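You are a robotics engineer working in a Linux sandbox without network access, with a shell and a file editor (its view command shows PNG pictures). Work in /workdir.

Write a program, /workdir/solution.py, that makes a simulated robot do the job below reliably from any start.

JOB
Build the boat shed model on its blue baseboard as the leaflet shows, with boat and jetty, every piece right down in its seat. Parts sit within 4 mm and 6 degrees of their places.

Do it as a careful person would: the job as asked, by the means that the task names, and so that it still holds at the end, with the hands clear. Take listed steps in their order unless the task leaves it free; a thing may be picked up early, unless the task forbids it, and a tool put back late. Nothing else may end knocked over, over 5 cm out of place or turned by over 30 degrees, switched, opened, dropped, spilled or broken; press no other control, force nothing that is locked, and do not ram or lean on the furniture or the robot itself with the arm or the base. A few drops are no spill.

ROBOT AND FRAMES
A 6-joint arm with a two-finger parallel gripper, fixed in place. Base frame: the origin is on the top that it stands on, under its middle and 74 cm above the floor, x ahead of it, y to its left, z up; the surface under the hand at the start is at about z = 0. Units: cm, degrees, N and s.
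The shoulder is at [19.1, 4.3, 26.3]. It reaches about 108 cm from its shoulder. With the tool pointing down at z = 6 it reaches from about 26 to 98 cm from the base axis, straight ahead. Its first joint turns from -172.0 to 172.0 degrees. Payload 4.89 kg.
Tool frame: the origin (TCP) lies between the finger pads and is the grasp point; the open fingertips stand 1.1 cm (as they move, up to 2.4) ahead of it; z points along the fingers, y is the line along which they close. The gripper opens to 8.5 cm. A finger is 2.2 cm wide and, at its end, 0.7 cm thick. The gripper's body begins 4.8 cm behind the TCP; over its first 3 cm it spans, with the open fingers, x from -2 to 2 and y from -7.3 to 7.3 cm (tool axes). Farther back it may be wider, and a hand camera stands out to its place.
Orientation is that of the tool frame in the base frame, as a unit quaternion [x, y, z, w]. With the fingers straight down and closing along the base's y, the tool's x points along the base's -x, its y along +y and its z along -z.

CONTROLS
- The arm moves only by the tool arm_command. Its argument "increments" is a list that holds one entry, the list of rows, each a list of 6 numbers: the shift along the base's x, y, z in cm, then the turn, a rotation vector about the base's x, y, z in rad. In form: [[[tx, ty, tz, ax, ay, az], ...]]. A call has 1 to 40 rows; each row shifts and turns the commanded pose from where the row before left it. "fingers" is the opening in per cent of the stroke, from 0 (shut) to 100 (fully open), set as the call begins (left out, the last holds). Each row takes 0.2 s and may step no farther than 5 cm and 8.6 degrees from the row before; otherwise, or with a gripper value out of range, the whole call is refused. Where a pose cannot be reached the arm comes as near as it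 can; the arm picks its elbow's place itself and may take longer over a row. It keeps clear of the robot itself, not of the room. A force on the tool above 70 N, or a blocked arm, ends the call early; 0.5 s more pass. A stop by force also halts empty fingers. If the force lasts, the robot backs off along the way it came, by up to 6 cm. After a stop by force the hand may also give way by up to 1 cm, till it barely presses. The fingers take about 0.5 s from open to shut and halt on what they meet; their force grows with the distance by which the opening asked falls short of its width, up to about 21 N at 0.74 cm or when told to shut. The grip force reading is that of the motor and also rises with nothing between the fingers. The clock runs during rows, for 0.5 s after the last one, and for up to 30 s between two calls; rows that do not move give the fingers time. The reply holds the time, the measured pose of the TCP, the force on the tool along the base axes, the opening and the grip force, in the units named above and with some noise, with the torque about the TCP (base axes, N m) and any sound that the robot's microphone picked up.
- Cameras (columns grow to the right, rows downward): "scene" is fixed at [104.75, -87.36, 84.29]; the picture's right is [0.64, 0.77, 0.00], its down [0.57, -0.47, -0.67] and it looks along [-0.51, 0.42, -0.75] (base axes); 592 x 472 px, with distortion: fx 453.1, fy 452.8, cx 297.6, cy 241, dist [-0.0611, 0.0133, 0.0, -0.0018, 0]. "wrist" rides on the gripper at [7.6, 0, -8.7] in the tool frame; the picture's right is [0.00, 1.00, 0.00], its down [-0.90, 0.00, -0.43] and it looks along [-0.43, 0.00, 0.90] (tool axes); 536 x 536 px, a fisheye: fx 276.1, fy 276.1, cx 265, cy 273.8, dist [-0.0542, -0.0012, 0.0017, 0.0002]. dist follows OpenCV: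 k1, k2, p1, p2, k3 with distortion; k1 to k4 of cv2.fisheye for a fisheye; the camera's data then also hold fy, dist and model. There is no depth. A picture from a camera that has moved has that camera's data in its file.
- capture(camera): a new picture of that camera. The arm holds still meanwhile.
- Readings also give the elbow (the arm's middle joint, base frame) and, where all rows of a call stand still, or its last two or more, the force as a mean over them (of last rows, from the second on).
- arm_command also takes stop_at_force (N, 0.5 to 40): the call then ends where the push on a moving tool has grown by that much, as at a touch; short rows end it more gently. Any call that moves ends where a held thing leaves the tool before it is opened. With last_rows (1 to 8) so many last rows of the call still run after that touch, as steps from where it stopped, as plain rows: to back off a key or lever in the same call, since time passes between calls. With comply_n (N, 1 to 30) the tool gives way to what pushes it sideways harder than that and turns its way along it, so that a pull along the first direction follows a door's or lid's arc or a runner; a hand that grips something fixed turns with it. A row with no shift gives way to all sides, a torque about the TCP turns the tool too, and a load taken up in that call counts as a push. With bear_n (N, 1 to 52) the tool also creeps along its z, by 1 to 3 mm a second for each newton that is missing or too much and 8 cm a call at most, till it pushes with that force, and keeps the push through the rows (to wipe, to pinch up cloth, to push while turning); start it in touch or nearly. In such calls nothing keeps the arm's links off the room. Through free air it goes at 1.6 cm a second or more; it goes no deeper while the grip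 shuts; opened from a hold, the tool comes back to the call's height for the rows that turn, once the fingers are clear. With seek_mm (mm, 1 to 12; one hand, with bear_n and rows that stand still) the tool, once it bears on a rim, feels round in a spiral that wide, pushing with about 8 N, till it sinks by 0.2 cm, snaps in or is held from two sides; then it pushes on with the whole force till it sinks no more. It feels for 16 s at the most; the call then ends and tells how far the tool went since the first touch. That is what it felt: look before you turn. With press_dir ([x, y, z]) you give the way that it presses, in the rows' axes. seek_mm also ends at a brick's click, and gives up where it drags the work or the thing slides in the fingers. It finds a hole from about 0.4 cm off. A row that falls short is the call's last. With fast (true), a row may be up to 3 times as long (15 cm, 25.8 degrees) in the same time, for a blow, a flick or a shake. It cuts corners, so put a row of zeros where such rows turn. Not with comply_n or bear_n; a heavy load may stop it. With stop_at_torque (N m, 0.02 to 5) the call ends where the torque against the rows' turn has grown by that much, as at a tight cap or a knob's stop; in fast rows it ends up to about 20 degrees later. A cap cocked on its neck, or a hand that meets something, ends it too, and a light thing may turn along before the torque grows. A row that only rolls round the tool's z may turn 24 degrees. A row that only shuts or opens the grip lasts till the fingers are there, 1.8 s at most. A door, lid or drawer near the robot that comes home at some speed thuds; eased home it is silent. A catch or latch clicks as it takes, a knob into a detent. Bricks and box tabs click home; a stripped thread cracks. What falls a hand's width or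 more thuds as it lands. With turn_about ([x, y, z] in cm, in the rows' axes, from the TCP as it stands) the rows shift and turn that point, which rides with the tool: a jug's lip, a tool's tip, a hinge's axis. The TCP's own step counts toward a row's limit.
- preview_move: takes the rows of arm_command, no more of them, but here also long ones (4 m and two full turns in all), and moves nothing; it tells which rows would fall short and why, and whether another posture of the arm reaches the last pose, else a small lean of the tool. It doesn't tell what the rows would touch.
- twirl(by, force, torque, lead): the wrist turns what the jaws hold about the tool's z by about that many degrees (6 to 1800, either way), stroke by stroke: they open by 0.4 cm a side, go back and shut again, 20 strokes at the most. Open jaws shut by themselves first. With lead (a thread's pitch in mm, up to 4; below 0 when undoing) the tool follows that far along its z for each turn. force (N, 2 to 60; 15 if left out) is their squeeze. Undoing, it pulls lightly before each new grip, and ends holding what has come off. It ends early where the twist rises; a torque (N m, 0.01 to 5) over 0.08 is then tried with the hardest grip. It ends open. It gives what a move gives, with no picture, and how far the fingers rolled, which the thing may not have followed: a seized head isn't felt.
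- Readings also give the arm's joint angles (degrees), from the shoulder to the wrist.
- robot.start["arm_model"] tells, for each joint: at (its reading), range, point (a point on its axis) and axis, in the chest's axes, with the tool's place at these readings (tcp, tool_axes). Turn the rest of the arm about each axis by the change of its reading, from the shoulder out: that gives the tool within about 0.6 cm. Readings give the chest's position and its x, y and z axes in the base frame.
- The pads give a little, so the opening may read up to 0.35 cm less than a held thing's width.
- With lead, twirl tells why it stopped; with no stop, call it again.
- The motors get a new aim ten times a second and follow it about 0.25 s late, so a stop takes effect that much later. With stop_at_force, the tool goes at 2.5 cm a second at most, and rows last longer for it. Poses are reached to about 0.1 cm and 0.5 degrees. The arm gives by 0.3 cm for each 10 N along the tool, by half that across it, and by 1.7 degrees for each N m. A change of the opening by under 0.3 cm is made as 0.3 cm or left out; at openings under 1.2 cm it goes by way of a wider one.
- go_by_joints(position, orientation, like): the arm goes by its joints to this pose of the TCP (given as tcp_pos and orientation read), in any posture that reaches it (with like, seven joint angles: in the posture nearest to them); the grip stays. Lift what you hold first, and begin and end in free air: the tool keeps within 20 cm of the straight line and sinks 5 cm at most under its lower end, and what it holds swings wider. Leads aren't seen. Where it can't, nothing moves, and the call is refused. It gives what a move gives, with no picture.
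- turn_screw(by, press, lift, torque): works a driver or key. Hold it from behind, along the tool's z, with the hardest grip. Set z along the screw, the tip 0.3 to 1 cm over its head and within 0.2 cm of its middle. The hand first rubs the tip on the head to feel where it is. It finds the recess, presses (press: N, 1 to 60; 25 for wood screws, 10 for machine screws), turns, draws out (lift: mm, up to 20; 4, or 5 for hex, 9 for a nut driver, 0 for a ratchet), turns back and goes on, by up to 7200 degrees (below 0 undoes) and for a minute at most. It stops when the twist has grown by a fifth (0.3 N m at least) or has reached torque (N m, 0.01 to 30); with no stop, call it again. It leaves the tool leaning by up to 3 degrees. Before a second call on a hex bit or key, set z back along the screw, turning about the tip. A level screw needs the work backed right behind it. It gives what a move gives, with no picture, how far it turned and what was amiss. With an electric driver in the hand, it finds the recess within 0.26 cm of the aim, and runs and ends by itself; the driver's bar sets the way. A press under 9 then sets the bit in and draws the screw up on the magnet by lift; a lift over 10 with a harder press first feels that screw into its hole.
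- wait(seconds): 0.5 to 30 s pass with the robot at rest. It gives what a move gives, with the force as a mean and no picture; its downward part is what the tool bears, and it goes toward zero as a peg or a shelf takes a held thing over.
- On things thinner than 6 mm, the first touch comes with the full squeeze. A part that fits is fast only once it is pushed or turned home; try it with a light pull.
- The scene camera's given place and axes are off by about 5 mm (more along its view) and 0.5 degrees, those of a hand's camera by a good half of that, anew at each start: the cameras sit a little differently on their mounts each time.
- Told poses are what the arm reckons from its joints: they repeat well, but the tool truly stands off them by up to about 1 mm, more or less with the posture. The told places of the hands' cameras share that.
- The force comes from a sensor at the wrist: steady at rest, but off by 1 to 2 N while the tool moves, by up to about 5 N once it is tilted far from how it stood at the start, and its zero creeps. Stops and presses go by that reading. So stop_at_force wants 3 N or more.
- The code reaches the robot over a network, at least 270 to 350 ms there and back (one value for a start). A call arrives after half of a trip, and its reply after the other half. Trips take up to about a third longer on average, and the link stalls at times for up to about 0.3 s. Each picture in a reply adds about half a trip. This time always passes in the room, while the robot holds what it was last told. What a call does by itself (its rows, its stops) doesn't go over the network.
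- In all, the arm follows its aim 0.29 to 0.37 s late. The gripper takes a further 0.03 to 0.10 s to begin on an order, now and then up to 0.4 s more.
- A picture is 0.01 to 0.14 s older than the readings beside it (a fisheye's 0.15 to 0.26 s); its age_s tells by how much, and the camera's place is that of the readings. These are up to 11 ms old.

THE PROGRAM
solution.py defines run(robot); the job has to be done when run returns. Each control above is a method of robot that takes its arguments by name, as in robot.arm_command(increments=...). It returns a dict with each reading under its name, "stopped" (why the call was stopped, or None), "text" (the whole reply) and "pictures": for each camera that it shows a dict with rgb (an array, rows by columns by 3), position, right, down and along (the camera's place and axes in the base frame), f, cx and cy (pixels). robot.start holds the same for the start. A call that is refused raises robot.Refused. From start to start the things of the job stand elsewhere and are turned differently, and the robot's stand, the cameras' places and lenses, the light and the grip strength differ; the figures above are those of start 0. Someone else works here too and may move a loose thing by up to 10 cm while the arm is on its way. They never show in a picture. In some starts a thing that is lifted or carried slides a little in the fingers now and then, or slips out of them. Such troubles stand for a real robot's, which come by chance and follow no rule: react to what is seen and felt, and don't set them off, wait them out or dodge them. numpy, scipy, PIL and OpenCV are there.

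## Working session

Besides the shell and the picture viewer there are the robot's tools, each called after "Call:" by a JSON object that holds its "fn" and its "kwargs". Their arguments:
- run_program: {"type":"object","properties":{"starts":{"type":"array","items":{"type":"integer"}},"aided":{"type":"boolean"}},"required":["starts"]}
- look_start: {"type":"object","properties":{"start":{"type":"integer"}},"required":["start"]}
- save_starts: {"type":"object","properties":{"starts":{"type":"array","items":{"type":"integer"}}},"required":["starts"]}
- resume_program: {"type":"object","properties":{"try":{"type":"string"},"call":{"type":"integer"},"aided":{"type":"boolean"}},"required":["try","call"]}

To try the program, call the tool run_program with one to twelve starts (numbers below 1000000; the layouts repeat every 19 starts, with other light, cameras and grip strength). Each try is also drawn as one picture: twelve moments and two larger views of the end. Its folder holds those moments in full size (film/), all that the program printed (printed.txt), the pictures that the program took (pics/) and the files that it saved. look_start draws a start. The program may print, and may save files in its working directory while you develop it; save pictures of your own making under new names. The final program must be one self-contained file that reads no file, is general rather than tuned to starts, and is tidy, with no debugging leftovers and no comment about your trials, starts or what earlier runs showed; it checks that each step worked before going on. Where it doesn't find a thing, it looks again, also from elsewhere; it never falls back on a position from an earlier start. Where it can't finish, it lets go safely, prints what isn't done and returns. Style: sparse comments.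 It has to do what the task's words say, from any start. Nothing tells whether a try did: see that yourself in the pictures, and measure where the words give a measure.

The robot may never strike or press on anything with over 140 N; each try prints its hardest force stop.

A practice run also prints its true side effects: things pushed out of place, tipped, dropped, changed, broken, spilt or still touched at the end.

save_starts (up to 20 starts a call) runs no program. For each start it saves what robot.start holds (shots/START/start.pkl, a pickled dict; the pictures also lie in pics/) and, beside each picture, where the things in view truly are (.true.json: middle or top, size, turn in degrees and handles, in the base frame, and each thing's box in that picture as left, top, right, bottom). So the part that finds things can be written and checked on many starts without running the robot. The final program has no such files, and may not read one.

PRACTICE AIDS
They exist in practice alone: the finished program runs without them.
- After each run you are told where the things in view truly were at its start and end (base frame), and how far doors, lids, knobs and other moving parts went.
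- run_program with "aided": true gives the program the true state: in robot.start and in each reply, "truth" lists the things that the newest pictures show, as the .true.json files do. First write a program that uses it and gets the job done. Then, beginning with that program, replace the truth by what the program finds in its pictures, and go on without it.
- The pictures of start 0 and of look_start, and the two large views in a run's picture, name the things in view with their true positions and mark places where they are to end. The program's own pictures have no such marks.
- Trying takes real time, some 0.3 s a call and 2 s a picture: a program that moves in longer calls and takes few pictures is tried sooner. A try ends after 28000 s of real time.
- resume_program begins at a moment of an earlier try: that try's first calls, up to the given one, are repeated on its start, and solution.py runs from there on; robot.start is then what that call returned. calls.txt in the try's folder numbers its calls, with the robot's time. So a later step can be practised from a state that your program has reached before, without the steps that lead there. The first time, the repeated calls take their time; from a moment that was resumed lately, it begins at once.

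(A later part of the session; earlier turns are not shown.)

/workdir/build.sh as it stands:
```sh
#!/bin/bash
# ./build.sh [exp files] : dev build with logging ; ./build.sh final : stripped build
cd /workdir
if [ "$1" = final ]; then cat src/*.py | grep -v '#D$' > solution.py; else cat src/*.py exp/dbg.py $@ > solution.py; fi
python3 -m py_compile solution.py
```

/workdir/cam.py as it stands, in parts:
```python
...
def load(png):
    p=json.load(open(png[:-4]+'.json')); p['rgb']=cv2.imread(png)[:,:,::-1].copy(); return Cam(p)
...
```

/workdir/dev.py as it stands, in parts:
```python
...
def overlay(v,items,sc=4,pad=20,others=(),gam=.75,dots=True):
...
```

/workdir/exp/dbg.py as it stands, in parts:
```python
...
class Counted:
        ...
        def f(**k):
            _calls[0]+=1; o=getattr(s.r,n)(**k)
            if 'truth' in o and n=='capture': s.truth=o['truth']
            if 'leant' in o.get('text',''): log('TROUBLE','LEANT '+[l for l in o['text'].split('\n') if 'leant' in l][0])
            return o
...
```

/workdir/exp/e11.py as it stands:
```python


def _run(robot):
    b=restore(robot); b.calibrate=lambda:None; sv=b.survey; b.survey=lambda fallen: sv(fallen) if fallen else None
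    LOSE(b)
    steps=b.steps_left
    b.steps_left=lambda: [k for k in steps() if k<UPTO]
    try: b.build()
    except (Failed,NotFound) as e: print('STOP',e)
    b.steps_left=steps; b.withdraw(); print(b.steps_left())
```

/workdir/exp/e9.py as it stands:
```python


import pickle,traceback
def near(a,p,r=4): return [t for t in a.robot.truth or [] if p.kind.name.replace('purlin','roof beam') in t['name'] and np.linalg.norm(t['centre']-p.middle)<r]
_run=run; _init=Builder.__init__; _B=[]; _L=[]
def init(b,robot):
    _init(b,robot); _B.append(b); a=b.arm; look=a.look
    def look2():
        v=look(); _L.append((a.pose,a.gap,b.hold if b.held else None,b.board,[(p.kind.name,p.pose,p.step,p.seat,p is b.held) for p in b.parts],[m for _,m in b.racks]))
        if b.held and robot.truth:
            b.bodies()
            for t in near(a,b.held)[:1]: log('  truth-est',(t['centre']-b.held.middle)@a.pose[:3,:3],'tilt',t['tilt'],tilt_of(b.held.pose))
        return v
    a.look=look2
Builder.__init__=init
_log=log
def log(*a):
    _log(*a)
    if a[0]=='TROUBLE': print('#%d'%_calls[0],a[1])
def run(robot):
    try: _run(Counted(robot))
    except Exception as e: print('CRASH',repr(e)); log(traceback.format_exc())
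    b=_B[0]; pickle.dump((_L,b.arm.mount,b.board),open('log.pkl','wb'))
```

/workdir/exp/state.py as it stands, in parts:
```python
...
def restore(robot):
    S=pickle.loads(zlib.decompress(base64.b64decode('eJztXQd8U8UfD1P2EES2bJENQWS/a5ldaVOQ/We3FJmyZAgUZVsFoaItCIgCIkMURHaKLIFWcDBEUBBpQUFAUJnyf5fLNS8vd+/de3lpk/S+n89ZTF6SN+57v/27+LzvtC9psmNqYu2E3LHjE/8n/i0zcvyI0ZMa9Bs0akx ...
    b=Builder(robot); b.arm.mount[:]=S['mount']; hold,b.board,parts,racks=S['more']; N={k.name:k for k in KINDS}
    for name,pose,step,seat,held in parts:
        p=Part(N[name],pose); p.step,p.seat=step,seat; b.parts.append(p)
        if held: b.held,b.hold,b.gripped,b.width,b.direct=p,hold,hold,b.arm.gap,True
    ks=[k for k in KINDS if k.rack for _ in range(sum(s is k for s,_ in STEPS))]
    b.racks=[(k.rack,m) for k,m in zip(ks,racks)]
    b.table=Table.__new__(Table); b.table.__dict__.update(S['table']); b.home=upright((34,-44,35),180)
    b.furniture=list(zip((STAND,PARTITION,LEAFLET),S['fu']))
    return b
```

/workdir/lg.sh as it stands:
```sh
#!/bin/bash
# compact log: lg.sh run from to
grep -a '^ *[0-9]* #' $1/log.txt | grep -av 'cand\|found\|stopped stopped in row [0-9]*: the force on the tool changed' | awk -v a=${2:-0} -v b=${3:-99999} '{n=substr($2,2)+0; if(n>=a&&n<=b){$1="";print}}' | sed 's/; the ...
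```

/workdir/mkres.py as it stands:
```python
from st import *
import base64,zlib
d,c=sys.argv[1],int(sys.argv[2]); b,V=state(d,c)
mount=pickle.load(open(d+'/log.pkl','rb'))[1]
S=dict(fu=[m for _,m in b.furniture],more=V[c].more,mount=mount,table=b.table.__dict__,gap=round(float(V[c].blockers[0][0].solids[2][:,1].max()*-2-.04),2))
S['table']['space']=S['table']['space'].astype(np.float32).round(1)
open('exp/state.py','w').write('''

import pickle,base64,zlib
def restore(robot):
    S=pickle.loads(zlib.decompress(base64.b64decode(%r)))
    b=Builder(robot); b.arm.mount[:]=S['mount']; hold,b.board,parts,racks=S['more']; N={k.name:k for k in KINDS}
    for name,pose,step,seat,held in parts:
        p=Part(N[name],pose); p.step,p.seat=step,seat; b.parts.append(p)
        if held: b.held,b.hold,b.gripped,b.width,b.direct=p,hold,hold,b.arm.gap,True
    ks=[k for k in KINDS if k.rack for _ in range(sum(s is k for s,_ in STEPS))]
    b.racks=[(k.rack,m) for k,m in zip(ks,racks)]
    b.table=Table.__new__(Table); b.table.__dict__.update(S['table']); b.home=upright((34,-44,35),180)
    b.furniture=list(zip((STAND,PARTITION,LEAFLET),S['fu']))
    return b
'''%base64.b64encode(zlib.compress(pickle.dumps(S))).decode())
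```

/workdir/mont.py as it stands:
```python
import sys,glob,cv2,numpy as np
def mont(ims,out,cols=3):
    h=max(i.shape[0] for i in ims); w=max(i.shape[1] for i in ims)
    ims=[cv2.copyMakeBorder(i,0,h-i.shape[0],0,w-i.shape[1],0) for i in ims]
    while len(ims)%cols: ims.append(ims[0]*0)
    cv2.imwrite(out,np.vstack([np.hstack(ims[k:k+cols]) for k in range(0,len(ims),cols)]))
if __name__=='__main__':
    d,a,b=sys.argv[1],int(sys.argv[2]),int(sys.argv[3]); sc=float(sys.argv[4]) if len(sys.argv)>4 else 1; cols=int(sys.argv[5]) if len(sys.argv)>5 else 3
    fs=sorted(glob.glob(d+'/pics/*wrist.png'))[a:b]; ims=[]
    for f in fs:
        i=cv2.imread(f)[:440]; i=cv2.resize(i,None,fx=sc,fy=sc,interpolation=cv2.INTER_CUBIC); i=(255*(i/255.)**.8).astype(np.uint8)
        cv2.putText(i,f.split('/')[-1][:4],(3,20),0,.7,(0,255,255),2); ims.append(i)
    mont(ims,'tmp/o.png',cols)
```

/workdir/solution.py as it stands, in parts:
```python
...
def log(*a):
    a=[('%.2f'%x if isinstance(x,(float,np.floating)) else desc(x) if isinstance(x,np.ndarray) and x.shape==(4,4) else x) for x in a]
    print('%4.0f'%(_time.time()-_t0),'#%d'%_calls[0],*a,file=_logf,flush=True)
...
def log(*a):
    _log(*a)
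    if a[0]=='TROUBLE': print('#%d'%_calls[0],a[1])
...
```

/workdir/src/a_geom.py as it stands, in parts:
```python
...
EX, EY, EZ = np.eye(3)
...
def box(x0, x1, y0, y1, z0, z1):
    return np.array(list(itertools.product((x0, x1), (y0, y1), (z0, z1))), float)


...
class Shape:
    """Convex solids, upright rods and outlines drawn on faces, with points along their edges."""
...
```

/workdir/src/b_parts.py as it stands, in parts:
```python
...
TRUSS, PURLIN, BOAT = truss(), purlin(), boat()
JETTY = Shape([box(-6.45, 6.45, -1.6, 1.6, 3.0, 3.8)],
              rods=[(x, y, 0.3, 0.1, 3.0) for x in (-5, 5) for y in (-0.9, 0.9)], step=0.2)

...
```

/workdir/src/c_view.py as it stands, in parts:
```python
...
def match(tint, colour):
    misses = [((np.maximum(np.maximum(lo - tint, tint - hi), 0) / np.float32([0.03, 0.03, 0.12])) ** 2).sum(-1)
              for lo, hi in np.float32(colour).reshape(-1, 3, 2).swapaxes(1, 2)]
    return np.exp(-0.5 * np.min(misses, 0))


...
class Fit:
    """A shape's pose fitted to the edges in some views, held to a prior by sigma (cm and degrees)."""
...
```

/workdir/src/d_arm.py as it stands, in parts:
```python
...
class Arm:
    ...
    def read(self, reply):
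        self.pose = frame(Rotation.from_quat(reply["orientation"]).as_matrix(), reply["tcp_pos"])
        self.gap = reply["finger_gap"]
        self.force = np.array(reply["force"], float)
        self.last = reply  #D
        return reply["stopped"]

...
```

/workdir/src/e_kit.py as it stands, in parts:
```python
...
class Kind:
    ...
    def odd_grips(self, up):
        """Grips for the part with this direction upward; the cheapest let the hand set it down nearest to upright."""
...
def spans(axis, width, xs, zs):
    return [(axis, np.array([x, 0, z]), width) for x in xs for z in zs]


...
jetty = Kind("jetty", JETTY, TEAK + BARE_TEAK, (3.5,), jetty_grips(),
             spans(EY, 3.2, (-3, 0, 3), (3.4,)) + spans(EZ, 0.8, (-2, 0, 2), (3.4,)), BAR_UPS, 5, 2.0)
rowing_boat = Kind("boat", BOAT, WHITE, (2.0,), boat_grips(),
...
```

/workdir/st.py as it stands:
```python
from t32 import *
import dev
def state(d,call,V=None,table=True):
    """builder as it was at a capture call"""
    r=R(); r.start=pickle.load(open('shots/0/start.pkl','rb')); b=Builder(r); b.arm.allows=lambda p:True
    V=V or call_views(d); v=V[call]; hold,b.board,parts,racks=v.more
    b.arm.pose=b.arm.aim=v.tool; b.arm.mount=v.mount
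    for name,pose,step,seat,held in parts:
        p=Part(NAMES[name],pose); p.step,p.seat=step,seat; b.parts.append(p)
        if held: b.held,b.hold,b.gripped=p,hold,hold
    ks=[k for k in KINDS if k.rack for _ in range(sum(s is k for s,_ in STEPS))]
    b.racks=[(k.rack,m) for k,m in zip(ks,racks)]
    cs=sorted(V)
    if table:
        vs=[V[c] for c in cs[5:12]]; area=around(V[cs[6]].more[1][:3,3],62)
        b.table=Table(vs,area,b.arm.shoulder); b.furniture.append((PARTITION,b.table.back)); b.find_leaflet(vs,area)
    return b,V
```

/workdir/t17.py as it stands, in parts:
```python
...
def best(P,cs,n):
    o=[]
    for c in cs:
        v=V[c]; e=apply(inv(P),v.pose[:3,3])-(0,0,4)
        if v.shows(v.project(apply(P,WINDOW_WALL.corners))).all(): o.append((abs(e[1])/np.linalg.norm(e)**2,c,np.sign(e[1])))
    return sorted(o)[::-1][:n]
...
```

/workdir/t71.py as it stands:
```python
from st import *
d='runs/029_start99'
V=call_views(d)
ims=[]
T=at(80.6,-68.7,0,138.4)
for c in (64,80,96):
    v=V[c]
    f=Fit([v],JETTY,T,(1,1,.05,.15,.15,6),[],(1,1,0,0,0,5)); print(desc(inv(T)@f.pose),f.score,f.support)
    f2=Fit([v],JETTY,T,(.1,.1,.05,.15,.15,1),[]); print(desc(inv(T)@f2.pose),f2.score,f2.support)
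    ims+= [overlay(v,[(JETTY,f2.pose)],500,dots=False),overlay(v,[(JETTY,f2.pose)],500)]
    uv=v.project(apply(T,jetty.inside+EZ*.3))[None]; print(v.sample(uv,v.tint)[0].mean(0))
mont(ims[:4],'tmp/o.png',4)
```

```bash
cd /workdir; cat > t73.py <<'E'
from dev import *
import __main__,dev
S=pickle.load(open('tmp/jv.pkl','rb'))
def mk(L,W,t,l,w,zb,r,ly,lx):
    s=Shape([box(-L,L,-W,W,3.8-t,3.8),box(-l,l,-w,w,zb,3.8-t+.01)],rods=[(x,y,r,.1,zb) for x in (-lx,lx) for y in (-ly,ly)],step=.2); s.colour=JETTY.colour; return s
def ev(s):
    fs=[Fit([v],s,p,(.2,.2,.05,.15,.15,1)) for v,p in S]
    return np.mean([f.score for f in fs]),np.min([f.score for f in fs]),np.mean([f.support[:2].min() for f in fs])
print('old',ev(JETTY))
p=np.array([6.45,1.6,.2,6.4,1.5,3.0,.3,.9,5.]); best=ev(mk(*p)); print(best)
for st in (.08,.04):
    for i in range(9):
        for sg in (1,-1):
            while True:
                q=p.copy(); q[i]+=sg*st
                e=ev(mk(*q))
                if e[0]>best[0]+.001: p,best=q,e
                else: break
    print(p,best,flush=True)
E
sed -i 's/^S=pickle.load/import builtins; builtins.View=View\nS=pickle.load/' t73.py; OMP_NUM_THREADS=1 python3 t73.py
```

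```text
old (np.float64(0.8413480968879383), np.float64(0.46312315536438414), np.float64(0.687159080861063))
(np.float64(0.8891376149692821), np.float64(0.4108695698230576), np.float64(0.7863312839239858))
[6.53 1.6  0.28 6.48 1.5  2.84 0.3  0.9  4.92] (np.float64(0.9393598421294679), np.float64(0.4053079817206985), np.float64(0.8910502454906235))
[6.53 1.6  0.28 6.48 1.5  2.84 0.3  0.9  4.92] (np.float64(0.9393598421294679), np.float64(0.4053079817206985), np.float64(0.8910502454906235))
```

```bash
cd /workdir; cat > t74.py <<'E'
exec(open('t73.py').read().split("print('old'")[0])
for q in ([6.5,1.6,.25,6.5,1.5,2.9,.3,.9,5],[6.5,1.6,.2,6.5,1.5,2.8,.3,.9,5],[6.5,1.6,.3,6.5,1.5,2.9,.3,.9,5],[6.5,1.6,.3,6.5,1.5,2.8,.3,.9,5],[6.5,1.6,.3,6.5,1.5,3,.3,.9,5],[6.45,1.6,.25,6.5,1.5,2.9,.3,.9,5],[6.5,1.6,.25,6.5,1.5,2.9,.28,.9,5],[6.5,1.6,.25,6.5,1.45,2.9,.3,.9,5]): print(q,np.round(ev(mk(*q)),3))
s=mk(6.5,1.6,.25,6.5,1.5,2.9,.3,.9,5)
fs=[Fit([v],s,p,(.2,.2,.05,.15,.15,1)) for v,p in S]; print(np.round([f.score for f in fs],2))
o=np.argsort([f.score for f in fs])
mont([overlay(S[k][0],[(s,fs[k].pose)],450,pad=8) for k in list(o[:4])+list(o[10::6])],'tmp/o.png',4)
E
OMP_NUM_THREADS=1 python3 t74.py
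```

```text
[6.5, 1.6, 0.25, 6.5, 1.5, 2.9, 0.3, 0.9, 5] [0.879 0.461 0.731]
[6.5, 1.6, 0.2, 6.5, 1.5, 2.8, 0.3, 0.9, 5] [0.868 0.465 0.713]
[6.5, 1.6, 0.3, 6.5, 1.5, 2.9, 0.3, 0.9, 5] [0.879 0.461 0.732]
[6.5, 1.6, 0.3, 6.5, 1.5, 2.8, 0.3, 0.9, 5] [0.873 0.465 0.723]
[6.5, 1.6, 0.3, 6.5, 1.5, 3, 0.3, 0.9, 5] [0.869 0.467 0.703]
[6.45, 1.6, 0.25, 6.5, 1.5, 2.9, 0.3, 0.9, 5] [0.823 0.401 0.658]
[6.5, 1.6, 0.25, 6.5, 1.5, 2.9, 0.28, 0.9, 5] [0.879 0.461 0.736]
[6.5, 1.6, 0.25, 6.5, 1.45, 2.9, 0.3, 0.9, 5] [0.858 0.449 0.737]
[0.91 0.82 0.83 1.   1.   1.   0.91 0.82 0.81 0.94 0.98 0.95 0.89 0.82 0.82 0.97 0.78 0.81 1.   1.   0.89 0.98 0.46 0.78 0.86 0.82 0.82 0.9  0.79 0.83 0.95
 0.93 0.96]
```

View /workdir/tmp/o.png

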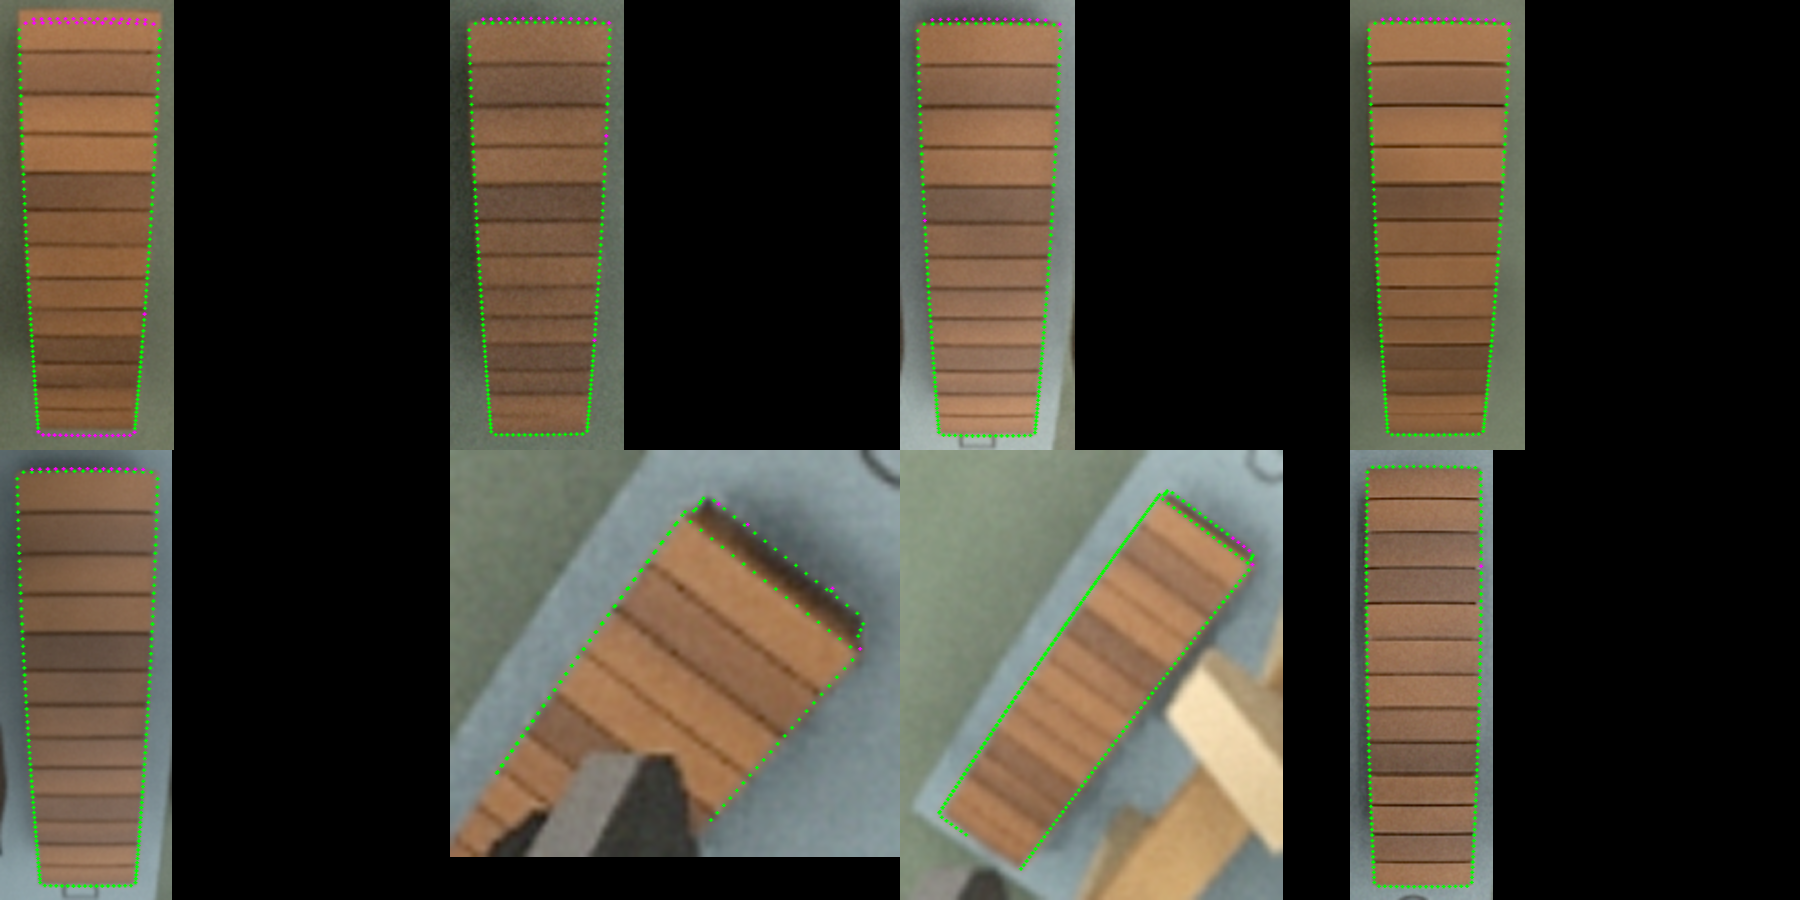

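```bash
cd /workdir; cat > t74.py <<'E'
exec(open('t73.py').read().split("print('old'")[0])
S.pop(22)
for L,l,zb,t in itertools.product((6.46,6.5),(6.4,6.45),(2.8,2.9,3.0),(.2,.3)): print(L,l,zb,t,np.round(ev(mk(L,1.6,t,l,1.5,zb,.3,.9,5)),3))
E
OMP_NUM_THREADS=1 python3 t74.py | pr -2 -t -w 110
```

```text
6.46 6.4 2.8 0.2 [0.938 0.728 0.884]		       6.5 6.4 2.8 0.2 [0.931 0.726 0.854]
6.46 6.4 2.8 0.3 [0.948 0.743 0.908]		       6.5 6.4 2.8 0.3 [0.941 0.739 0.888]
6.46 6.4 2.9 0.2 [0.928 0.684 0.857]		       6.5 6.4 2.9 0.2 [0.922 0.704 0.837]
6.46 6.4 2.9 0.3 [0.929 0.737 0.859]		       6.5 6.4 2.9 0.3 [0.921 0.697 0.845]
6.46 6.4 3.0 0.2 [0.899 0.568 0.801]		       6.5 6.4 3.0 0.2 [0.905 0.547 0.81 ]
6.46 6.4 3.0 0.3 [0.921 0.616 0.845]		       6.5 6.4 3.0 0.3 [0.92  0.545 0.854]
6.46 6.45 2.8 0.2 [0.877 0.763 0.762]		       6.5 6.45 2.8 0.2 [0.929 0.764 0.864]
6.46 6.45 2.8 0.3 [0.9	 0.794 0.819]		       6.5 6.45 2.8 0.3 [0.954 0.779 0.915]
6.46 6.45 2.9 0.2 [0.891 0.731 0.79 ]		       6.5 6.45 2.9 0.2 [0.932 0.718 0.861]
6.46 6.45 2.9 0.3 [0.909 0.749 0.826]		       6.5 6.45 2.9 0.3 [0.934 0.739 0.866]
6.46 6.45 3.0 0.2 [0.897 0.714 0.789]		       6.5 6.45 3.0 0.2 [0.915 0.673 0.817]
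6.46 6.45 3.0 0.3 [0.904 0.736 0.812]		       6.5 6.45 3.0 0.3 [0.924 0.659 0.852]
```

```bash
cd /workdir; python3 - <<'E'
p='src/b_parts.py'; s=open(p).read()
s=s.replace('''JETTY = Shape([box(-6.45, 6.45, -1.6, 1.6, 3.0, 3.8)],
              rods=[(x, y, 0.3, 0.1, 3.0) for x in (-5, 5) for y in (-0.9, 0.9)], step=0.2)''','''JETTY = Shape([box(-6.48, 6.48, -1.6, 1.6, 3.5, 3.8), box(-6.42, 6.42, -1.51, 1.51, 2.8, 3.75)],
              rods=[(x, y, 0.3, 0.1, 2.8) for x in (-5, 5) for y in (-0.9, 0.9)], step=0.2)''')
open(p,'w').write(s)
p='src/e_kit.py'; s=open(p).read()
s=s.replace("spans(EZ, 0.8, (-2, 0, 2), (3.4,))","spans(EZ, 1.0, (-2, 0, 2), (3.3,))")
open(p,'w').write(s)
E
cat > t74.py <<'E'
exec(open('t73.py').read().split("print('old'")[0])
S.pop(22)
print(ev(JETTY),len(jetty.inside),len(jetty.core),len(JETTY.pts),len(jetty.lookalikes),[len(jetty.odd_grips(u)) for u in ((0,0,1),(0,0,-1),(0,1,0),(1,0,0))])
E
OMP_NUM_THREADS=1 python3 t74.py; OMP_NUM_THREADS=1 python3 t71.py | grep pos;  grep -a -h -A12 'plan jetty (array(\[0., 0., 1' runs/0*/log.txt | grep -a gripped | cut -c1-60; sed -n 1,60p t44.py | cut -c1-200; cat t66.py
```

```text
(np.float64(0.9529788678617206), np.float64(0.7727597489629765), np.float64(0.916910113564766)) 24 39 718 6 [258, 288, 336, 280]
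pos [-0.116 -0.037 -0.011] yaw 0.30 tilt [-0.17 -0.01] 0.9292470297957226 [0.897 0.946 0.918 0.996 0.899 0.949]
pos [ 0.051 -0.038  0.014] yaw 0.20 tilt [ 0.13 -0.02] 0.5438292726155917 [0.334 0.494 0.507 0.544 0.4   0.294]
pos [-0.129 -0.043  0.025] yaw 0.37 tilt [-0.13 -0.03] 0.8982683555094224 [0.874 0.917 0.887 0.996 0.874 0.921]
pos [ 0.034 -0.041  0.042] yaw 0.26 tilt [ 0.2  -0.04] 0.5788560095788806 [0.315 0.587 0.485 0.597 0.369 0.411]
pos [-0.144 -0.042 -0.005] yaw 0.34 tilt [-0.19 -0.06] 0.9156371710131926 [0.88  0.933 0.905 0.996 0.886 0.936]
pos [ 0.025 -0.044  0.024] yaw 0.23 tilt [ 0.12 -0.03] 0.5971768898706871 [0.356 0.602 0.52  0.624 0.419 0.434]
# kinematic dry run of the whole build from the surveyed state
from st import *
import dev
RUN={2:'016_start40',3:'016_start41'}; RUN.update({s%19:'017_start%d'%s for s in range(42,54)})
RUN.update({s%19:'022_start%d'%s for s in (57,58,73,74,75)})
def surveyed(k):
    d='runs/'+RUN[k]; f='tmp/sv%d.pkl'%k
    if not os.path.exists(f):
        V=call_views(d); c=next(c for c in sorted(V) if len(V[c].more[2])==19); b,_=state(d,c,V)
        pickle.dump((V[c].more,b.table.__dict__,[m for _,m in b.furniture]),open(f,'wb'))
    (hold,board,parts,racks),t,fu=pickle.load(open(f,'rb'))
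    r=R(); r.start=pickle.load(open('shots/0/start.pkl','rb')); b=Builder(r); b.board=board
    b.parts=[Part(NAMES[n],p) for n,p,*_ in parts]
    ks=[k for k in KINDS if k.rack for _ in range(sum(s is k for s,_ in STEPS))]
    b.racks=[(k.rack,m) for k,m in zip(ks,racks)]; b.table=Table.__new__(Table); b.table.__dict__.update(t)
    a=b.arm; b.furniture=list(zip((STAND,PARTITION,LEAFLET),fu))
    def allows(P):
        Q=np.array([a.posture(p) for p in P]); return Q[:,0].min()>-108.5 and Q[:,1].max()<161 and np.abs(Q[:,2]).max()<175 and (len(P)<20 or np.abs(np.diff(Q[:,2])).max()<100)
    def follow(P,rest=2,gap=None,**k):
        if P: a.pose=a.aim=P[-1]
        if gap is not None: a.gap=gap
    a.allows=allows; a.follow=follow; a.look=lambda:None
    return b
def dry(k):
    b=surveyed(k); a=b.arm; out=[]; b.refit=lambda *x:None; b.measure_hold=lambda *x:None
    def grip(g): a.gap=g or b._w
    a.grip=grip
    for step,(kind,seat) in enumerate(STEPS):
        for tries in range(5):
            parts=sorted(b.loose(kind),key=lambda p:np.linalg.norm(p.middle-b.board[:3,3]))
            plan=part=None
            for part in parts:
                plan=b.first_allowed(part,b.plans(part,seat))
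                if plan: break
            if not plan:
                part=parts[0]; S=b.strokes(part); out.append('%s:rake(%d)'%(kind.name,len(S)))
                if not S: return out
                part.pose=shifted(part.pose,(S[0][-1]-S[0][0])[:3,3]*(.6,.6,0)); continue
            b._w=plan.grip.width
            try:
                b.pick(part,plan)
                if plan.direct:
                    s,short=min(b.targets(b.room(),kind,b.hold,b.width,seat),key=lambda t:t[1])
                    b.travel(b.over(s,max(b.built_height()-3-seat[2,3],kind.entry)+1.8)); b.held=None; part.step,part.seat=step,s
                    if kind is roof_purlin: b.look_around(b.board[:3,3],b.built_height()+9)
                    break
                out.append('%s:stage%s'%(kind.name,str(plan.grip.desc).replace('array','').replace('np.float64','').replace(' ','')))
                P=b.places(); b.travel(*[shifted(p@inv(b.hold),EZ*3) for p in P[:8]]); b.held=None; part.pose=P[0]
            except Failed as e: out.append('%s:FAIL %s'%(kind.name,e)); return out
        else: out.append('LOOP'); return out
    return out
if __name__=='__main__':
    dev.log=lambda *a:None
    for k in map(int,sys.argv[1:]):
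        t=time.time(); print(k,dry(k),'%.0fs'%(time.time()-t),flush=True)
from t44 import *
dev.log=lambda *a:None
rng=np.random.default_rng(int(sys.argv[1]))
for k in map(int,sys.argv[2:]):
    b=surveyed(k); a=b.arm
    for kind,seat in STEPS[:2]:
        j=b.loose(kind)[0]; p0=j.pose; r0=np.linalg.norm((j.middle-a.shoulder)[:2])
        print(k,kind.name,'r0 %.0f'%r0,flush=True)
        if r0>93:
          for n in range(4):
            d=apply(at(yaw=rng.uniform(-60,60)),a.outward(j.middle))*rng.uniform(7,10); j.pose=shifted(p0,d)@at(yaw=rng.uniform(-15,15))
            if b.room(j).height(apply(j.pose,kind.shape.skin),1).any(): continue
            out=[]; t=time.time()
            for it in range(5):
                r=np.linalg.norm((j.middle-a.shoulder)[:2]); out.append('r%.0f/%.0f'%(r,wrap(yaw_of(j.pose)-heading(a.outward(j.middle)),180)))
                if b.first_allowed(j,b.plans(j,seat)): out.append('GRIP'); break
                try: bar,plan,S=b.rake_for(j)
                except Failed: b.parts.append(j); out.append('STUCK'); break
                B=S[0]@inv(plan.grip.tool); way=unit((S[-1]-S[0])[:3,3]); nrm=unit(B[:3,1]*(1,1,0)); nrm*=np.sign(nrm@way)
                out.append('[%s p%d a%.0f roll%.0f n%d]'%(bar.kind.name,plan.grip.desc[2],wrap(yaw_of(B)-heading(a.outward(j.middle))),tilt_of(B),len(S)))
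                j.pose=shifted(j.pose,unit(nrm+way)*(len(S)-3.5))
            print('   ',' '.join(out),'%.0fs'%(time.time()-t),flush=True); j.pose=p0
        b.parts.remove(j)
```

```bash
cd /workdir; OMP_NUM_THREADS=1 python3 mkres.py runs/029_start95 676 >/dev/null; cat > exp/p.py <<'E'
UPTO=19
def LOSE(b):
    b.model_in_doubt=True
E
./build.sh exp/state.py exp/e9.py exp/e11.py exp/p.py
```

```text
(no output)
```

Call:
{"fn": "resume_program", "kwargs": {"try": "029_start95", "call": 676, "aided": true}}

```text
start 95: the program ran to its end; ended at 1623 s after 77 calls; force stops 0; side effects: none; picture: runs/030_start95/film.png
truly, at the start (base frame, cm): boat shed baseboard middle [35.9, -50.8, 1.9], turned 128.0 degrees; model post middle [52.6, -75.0, 6.2], turned 135.0 degrees; model post middle [49.2, -71.7, 6.2], turned 135.0 degrees; model post middle [45.9, -68.4, 6.2], turned 135.0 degrees; model post middle [56.0, -71.6, 6.2], turned 135.0 degrees; model post middle [52.6, -68.3, 6.2], turned 135.0 degrees; model post middle [49.3, -65.0, 6.2], turned 135.0 degrees; model window wall middle [65.8, -55.1, 4.7], turned 135.0 degrees; model window wall middle [62.2, -58.7, 4.7], turned 135.0 degrees; model door wall middle [58.7, -62.2, 4.7], turned 135.0 degrees; model rowing boat middle [57.1, -81.1, 1.2], turned 32.0 degrees; model jetty middle [68.8, -73.6, 1.9], turned -7.0 degrees; model wall beam middle [51.6, -33.8, 0.6], turned 132.0 degrees; model wall beam middle [47.8, -36.8, 0.6], turned 132.0 degrees; model roof truss middle [19.5, -35.0, 3.8], turned 135.0 degrees; model roof truss middle [15.6, -31.1, 3.8], turned 135.0 degrees
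truly, at the end (base frame, cm): boat shed baseboard middle [35.9, -50.8, 1.9], turned 128.0 degrees; model post middle [32.6, -40.8, 6.8], turned 128.0 degrees; model post middle [44.8, -56.6, 6.8], turned 38.0 degrees; model post middle [38.7, -48.7, 6.8], turned 128.0 degrees; model window wall middle [26.1, -52.1, 6.0], turned 127.0 degrees; model window wall middle [32.2, -60.0, 6.0], turned 127.0 degrees; model door wall middle [40.0, -60.3, 6.0], turned 37.0 degrees; model rowing boat middle [31.9, -49.6, 4.2], turned 128.0 degrees; model jetty middle [38.0, -41.4, 2.9], turned 127.0 degrees; model wall beam middle [38.7, -48.7, 11.1], turned 128.0 degrees; model wall beam middle [29.1, -56.0, 11.1], turned 128.0 degrees; model roof truss middle [40.0, -60.3, 15.0], turned 128.0 degrees; model roof truss middle [33.9, -52.3, 15.0], turned 128.0 degrees; model roof truss middle [27.8, -44.4, 15.0], turned 128.0 degrees; model roof beam middle [37.5, -49.5, 15.2], turned 127.0 degrees; model roof beam middle [33.9, -52.3, 18.0], turned -52.0 degrees
#13 the purlin is not down in its seat
[]
```

```bash
cd /workdir; ./lg.sh runs/030_start95 0 100 140 | grep -v ' board \| hold \|sits truss\|sits jetty' | head -40
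```

```text
 #13 sits purlin [0.07 0.00 0.59 | yaw 0.1 tilt -2.5 -3.2] 0.87 1206 1.02
 #13 TROUBLE the purlin is not down in its seat
 #39 sits purlin [0.05 0.06 0.10 | yaw -0.1 tilt 0.1 0.1] 0.84 1222 0.15
 #39 sits purlin [0.06 0.02 0.04 | yaw -0.1 tilt -0.2 -0.6] 0.93 892 0.10
 #40 plan purlin ((2.6, 0, 0.35), 0, 0, 0.0, 0.0) 3.40 True
 #43 refit purlin [-0.01 0.06 0.01 | yaw -0.0 tilt -0.1 -0.0] 0.87 189 [1. 0.84 0.93 0.83 0.94 0.86]
 #43 notches up 0.83
 #46 gripped 1.20 [ 0.2 -0.2 0.9] [0.03 0.06 0.04 | yaw -0.3 tilt -0.1 -0.1]
 #48 measured [ 0.01 0. -0.01 0.41 0.27 0.26] 0.93 112
 #48 measured [ 0.01 0. -0.01 0.48 0.26 0.27] 0.94 114
 #48 insert 18 0.00
 #54 notches [-0.03 -0.02 0.01] [-0. -0.01 0. ]
 #58 left [-0.01 -0.04 2.07 -0.01 -0.04 2.06] [ 0.2 -0.4 0.1]
 #59 left [ 0. 0.01 0.04 0. -0.03 0.1 ] [ 0.2 -0.2 1.5]
 #59 left [ 0. 0.01 0.04 0. -0.03 0.1 ] [ 0.2 -0.2 1.5]
 #60 left [ 0.01 0.04 0.09 0.01 -0.02 0.13] [ 0.2 -0.2 1.5]
 #63 sits purlin [-0.02 -0.01 -0.07 | yaw -0.1 tilt -0.3 -0.0] 0.89 187 0.13
 #75 sits purlin [0.01 0.02 0.12 | yaw -0.1 tilt 0.1 -0.6] 0.94 1171 0.14
 #75 sits purlin [0.05 0.05 0.12 | yaw -0.2 tilt 0.2 -0.0] 0.86 1216 0.18
 #75 sits purlin [0.05 0.01 0.07 | yaw -0.1 tilt -0.2 0.1] 0.83 1012 0.12
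```

```bash
cd /workdir; ./build.sh final; cat > chk.py <<'E'
import ast,collections,re
s=open('solution.py').read(); t=ast.parse(s)
uses=collections.Counter()
for n in ast.walk(t):
    if isinstance(n,ast.Name) and isinstance(n.ctx,ast.Load): uses[n.id]+=1
    if isinstance(n,ast.Attribute) and isinstance(n.ctx,ast.Load): uses[n.attr]+=1
for n in ast.walk(t):
    if isinstance(n,(ast.FunctionDef,ast.ClassDef)) and not uses[n.name] and not n.name.startswith('__'): print('unused def',n.name)
    if isinstance(n,ast.Name) and isinstance(n.ctx,ast.Store) and not uses[n.id] and n.id!='_': print('unused name',n.id,n.lineno)
    if isinstance(n,ast.Attribute) and isinstance(n.ctx,ast.Store) and not uses[n.attr]: print('unused attr',n.attr,n.lineno)
    if isinstance(n,ast.alias) and not uses[(n.asname or n.name)]: print('unused import',n.name)
    if isinstance(n,ast.FunctionDef):
        loads={m.id for m in ast.walk(n) if isinstance(m,ast.Name) and isinstance(m.ctx,ast.Load)}
        for m in ast.walk(n):
            if isinstance(m,ast.Name) and isinstance(m.ctx,ast.Store) and m.id not in loads and m.id!='_': print('unused local',n.name,m.id)
        for a in n.args.args:
            if a.arg not in loads and a.arg!='self': print('unused arg',n.name,a.arg)
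L=s.split('\n'); print(len(L),'lines'); 
for i,l in enumerate(L):
    if len(l)>120: print(i+1,len(l),l.strip()[:70])
print([l for l in L if 'log(' in l and 'np.log' not in l or '#D' in l])
E
python3 chk.py; sed -n 1,22p src/b_parts.py; sed -n 52,90p src/b_parts.py
```

```text
unused def run
unused attr force 702
1852 lines
357 122 green = (tint[..., 0] + tint[..., 1] < -0.22) & (tint[..., 0] < 0) & (
864 121 spaces = links[:, 2], self.things.query(links, distance_upper_bound=7)
976 121 (0, -1.8, 1.8, -3.6, 3.6, -5.2, 5.2, -6.2, 6.2), (0, 180), range(-48, 
983 125 return [top_grip((inset - bar.hi[0], 0, 0.3 + 1.1 * np.sin(np.radians(
1135 121 TRIES = np.array([(0, 0), (0, 0), (1, 0), (-1, 0), (0, 1), (0, -1), (2
1300 121 fit = Fit([view], BOARD, level(self.board, 3), (1, 1, 0.1, 0.15, 0.15,
1582 121 fit = swung if in_sight and swung.score > steady.score and swung.suppo
1630 121 """The cost and the hand's poses of the best push toward the middle of
1641 123 if too_flat(first) or not (arm.reaches(first, 14) and full.admits(firs
1797 123 parts = sorted(self.loose(kind), key=lambda p: (tilt_of(p.pose) < 2, n
[]


# ---------------------------------------------------------------- the kit
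# Each part's origin is under its middle, x along its length. The baseboard's is on its top face.

SOCKETS = [(x, y) for y in (8.5, -3.5) for x in (-10, 0, 10)]
BOARD = Shape([box(-14.5, 14.5, -10, 10, -3, 0)], creases=False, loops=(
    [rect(0, 0, 29, 20, 0)]
    + [rect(x, y, 1.48, 1.48, 0) for x, y in SOCKETS]
    + [rect(-5, 8.5, 6.08, 0.68, 0), rect(5, 8.5, 6.08, 0.68, 0), rect(-10, 2.5, 0.68, 6.08, 0)]
    + [ring(x, y, 0.35, 0, 8) for x in (1.2, 11.2) for y in (-6.5, -8.3)]))
POST = Shape([box(-0.7, 0.7, -0.7, 0.7, 0, 9.5)], rods=[(0, 0, 0.34, 9.5, 11.35)], step=0.15)
BEAM = Shape([box(-11.8, 11.8, -0.9, 0.9, 0, 1.2)], loops=[ring(x, 0, 0.38, 1.2) for x in (-10, 0, 10)], step=0.25)


def wall(half, trim):
    x, z0, z1 = trim
    return Shape([box(-half, half, -0.3, 0.3, 1.2, 8.4), box(-3, 3, -0.3, 0.3, 0, 1.3)],
                 loops=[[(-x, y, z0), (x, y, z0), (x, y, z1), (-x, y, z1)] for y in (-0.33, 0.33)], step=0.15)


def truss():


# ---------------------------------------------------------------- the furniture and the hand

STAND = Shape([box(-15.5, 15.3, -22, 22, 7, 10)], creases=False)
PARTITION = Shape([box(0, 50, -200, 200, 0, 200)], creases=False)
LEAFLET = Shape([slab([(0, 0), (0, 0.3), (15, 26.3), (15, 0)], 1, -21, 21)], creases=False,
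                loops=[[(0, -21, 0.3), (0, 21, 0.3), (15, 21, 26.3), (15, -21, 26.3)]], step=0.5)


def tip_ahead(gap):
    return np.sqrt(5.7 ** 2 - (gap / 2 - 0.6) ** 2) - 3.3


def hand_solids(gap):
    g, tip = gap / 2, tip_ahead(gap)
    solids = [box(-1.6, 1.6, -4.2, 4.2, -9, -5.3), box(-3.75, 3.75, -4.2, 4.2, -14, -8)]
    for s in (-1, 1):
        outer = [(g + 0.15, tip - 4.0), (g + 2.9, tip - 4.0), (max(g + 3.2, 5.9), tip - 7.2), (4, -9), (g + 0.15, -6)]
        inner = [(g + 0.1, tip - 5.3), (g + 1.4, tip - 4.9), (2, -9), (0.6, -9), (0.6, -6.5)]
        solids += [box(-1.1, 1.1, s * (g + 0.02), s * (g + 0.7), tip - 4.0, tip),
                   box(-0.8, 0.8, s * (g + 0.7), s * (g + 1.45), tip - 4.0, tip - 0.65),
                   slab([(s * y, z) for y, z in outer], 0, -1.4, 1.4),
                   slab([(s * y, z) for y, z in inner], 0, -1.95, 1.95)]
    return solids


@functools.lru_cache(maxsize=None)
def hand_shape(gap):
    return Shape(hand_solids(gap), creases=False)


@functools.lru_cache(maxsize=None)
def hand_skin(gap):
    fittings = [box(3.5, 9.8, -1.6, 1.6, -12, -8.1), box(-7.2, -3.5, -2, 2, -13.5, -8.3)]
    return skin(hand_solids(gap) + fittings)
```

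```bash
cd /workdir; cat > t75.py <<'E'
import glob,re,numpy as np,sys,collections
D=collections.defaultdict(list)
num=lambda s:[float(x) for x in re.findall(r'-?\d+\.?\d*',s)]
for d in sorted(sum([glob.glob('runs/%s*'%a) for a in sys.argv[1:]],[])):
    if d.endswith('024_start94'): continue
    for l in open(d+'/log.txt',errors='ignore'):
        if not re.match(r' *\d+ #',l): continue
        t,c,s=l.split(None,2); w=d[5:].replace('_start','/')+c
        if s.startswith('board '):
            v=num(s); D['board score'].append((v[6],w)); D['board supp'].append((min(v[8:10]),w))
        elif s.startswith('refit'):
            k=s[6:s.index('[')]; v=num(s); D['refit '+k].append((round(min(v[6]/.6,min(v[8:10])/.42),2),w))
        elif s.startswith('sits'):
            k=s[5:s.index('[')]; v=num(s); m='4' if v[7]>400 else '1'
            if v[7]>=40: D['sits score '+k+m].append((v[6],w)); D['sits -off '+k+m].append((-v[8],w))
        elif s.startswith('found'):
            D['found '+s[6:s.index('[')]].append((num(s)[6],w))
for k in sorted(D): print(k,len(D[k]),' '.join('%.2f(%s)'%x for x in sorted(D[k])[:4]))
E
python3 t75.py 024 029
```

```text
board score 1974 0.43(029/98#615) 0.59(029/94#687) 0.64(029/102#560) 0.66(024/80#487)
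board supp 1974 0.19(029/98#615) 0.40(029/94#643) 0.44(029/94#687) 0.48(029/103#484)
found beam  47 0.78(029/99#38) 0.82(029/99#38) 0.84(024/83#38) 0.87(029/94#38)
found boat  28 0.71(024/83#38) 0.73(029/99#38) 0.78(029/97#38) 0.84(024/83#134)
found door wall  23 0.62(029/99#60) 0.66(029/97#38) 0.71(024/83#170) 0.71(024/91#38)
found jetty  35 0.62(029/103#38) 0.63(024/83#38) 0.64(029/94#38) 0.65(029/99#38)
found post  138 0.61(029/99#60) 0.62(029/99#38) 0.62(029/99#60) 0.63(029/97#38)
found purlin  70 0.65(029/103#38) 0.66(024/83#38) 0.66(029/94#607) 0.67(029/103#38)
found truss  66 0.70(029/94#38) 0.72(029/100#38) 0.72(029/103#38) 0.73(024/83#38)
found window wall  44 0.61(029/99#38) 0.64(024/83#38) 0.66(029/99#38) 0.68(029/94#38)
refit beam  99 0.02(029/103#286) 1.37(029/100#510) 1.48(024/86#342) 1.52(024/91#328)
refit boat  45 1.43(024/91#102) 1.45(024/89#86) 1.48(029/102#120) 1.53(024/81#101)
refit door wall  22 1.25(024/79#115) 1.38(029/103#85) 1.40(024/85#119) 1.47(029/97#117)
refit jetty  52 0.00(024/78#42) 0.80(029/99#64) 0.88(029/99#80) 1.03(029/96#42)
refit post  141 1.17(029/98#279) 1.25(029/98#276) 1.30(024/81#333) 1.38(024/81#349)
refit purlin  137 0.00(029/102#509) 0.31(029/94#588) 0.85(029/95#807) 1.37(029/96#534)
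refit truss  126 1.58(029/94#384) 1.62(024/80#429) 1.62(029/94#407) 1.62(029/94#431)
refit window wall  42 1.15(024/85#163) 1.20(029/99#191) 1.28(024/79#135) 1.30(024/92#197)
sits -off beam 1 42 -0.14(029/102#365) -0.12(029/98#399) -0.11(024/89#375) -0.10(029/78#338)
sits -off beam 4 1 -0.11(029/100#487)
sits -off boat 1 21 -0.10(024/79#111) -0.10(024/85#115) -0.09(024/81#135) -0.09(024/87#113)
sits -off boat 4 23 -0.11(029/100#487) -0.11(029/99#519) -0.10(024/87#470) -0.09(029/99#555)
sits -off door wall 1 21 -0.11(024/79#131) -0.07(029/95#167) -0.06(029/103#102) -0.06(029/94#157)
sits -off door wall 4 8 -0.10(029/95#368) -0.09(029/95#268) -0.06(024/79#322) -0.06(024/81#326)
sits -off jetty 1 21 -0.08(029/95#60) -0.07(024/85#79) -0.07(024/87#77) -0.06(024/80#73)
sits -off jetty 4 72 -0.20(029/96#569) -0.17(024/79#581) -0.17(024/83#669) -0.16(029/100#487)
sits -off post 1 129 -0.34(029/100#487) -0.20(024/89#296) -0.20(024/91#279) -0.19(029/100#487)
sits -off post 4 27 -0.24(029/95#268) -0.15(024/81#326) -0.14(029/100#271) -0.14(029/100#422)
sits -off purlin 1 63 -0.87(029/95#664) -0.59(029/102#588) -0.40(024/89#471) -0.40(029/100#642)
sits -off purlin 4 126 -1.01(029/95#676) -0.19(024/80#571) -0.19(029/95#777) -0.18(029/103#539)
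sits -off truss 1 63 -0.13(024/89#448) -0.11(024/83#528) -0.10(024/86#384) -0.10(029/94#427)
sits -off truss 4 189 -0.15(029/103#606) -0.15(029/95#588) -0.15(029/95#777) -0.15(029/97#532)
sits -off window wall 1 42 -0.11(024/87#156) -0.06(024/79#160) -0.06(029/94#178) -0.05(024/79#181)
sits -off window wall 4 14 -0.18(024/81#326) -0.14(029/100#422) -0.13(029/98#272) -0.11(029/95#268)
sits score beam 1 42 0.77(024/92#391) 0.80(024/89#375) 0.80(029/99#411) 0.81(029/100#449)
sits score beam 4 1 0.85(029/100#487)
sits score boat 1 21 0.98(029/102#152) 0.98(029/96#96) 0.98(029/98#111) 0.99(024/79#111)
sits score boat 4 23 0.75(029/99#555) 0.76(024/83#605) 0.77(029/99#519) 0.78(024/83#569)
sits score door wall 1 21 0.69(024/87#134) 0.84(024/81#158) 0.86(024/79#131) 0.87(029/101#116)
sits score door wall 4 8 0.72(029/100#487) 0.74(029/100#271) 0.74(029/100#422) 0.79(024/79#322)
sits score jetty 1 21 0.82(024/79#74) 0.82(024/80#73) 0.82(024/81#76) 0.82(024/83#113)
sits score jetty 4 72 0.80(029/95#145) 0.83(029/100#487) 0.84(029/96#489) 0.84(029/97#489)
sits score post 1 129 0.65(029/100#487) 0.68(024/80#212) 0.71(029/94#221) 0.73(029/100#487)
sits score post 4 27 0.77(024/79#322) 0.77(029/100#422) 0.78(029/100#422) 0.78(029/100#422)
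sits score purlin 1 63 0.82(024/83#657) 0.82(029/102#588) 0.83(024/89#551) 0.83(029/94#675)
sits score purlin 4 126 0.74(029/95#777) 0.75(029/100#755) 0.76(029/100#689) 0.77(024/83#605)
sits score truss 1 63 0.95(029/94#427) 0.96(029/103#377) 0.96(029/78#432) 0.97(024/79#439)
sits score truss 4 189 0.67(029/95#777) 0.68(029/95#777) 0.71(024/83#669) 0.72(024/83#669)
sits score window wall 1 42 0.74(029/102#213) 0.78(024/80#155) 0.78(024/81#182) 0.78(029/100#195)
sits score window wall 4 14 0.73(029/100#422) 0.75(024/79#322) 0.76(024/81#326) 0.77(024/79#322)
```

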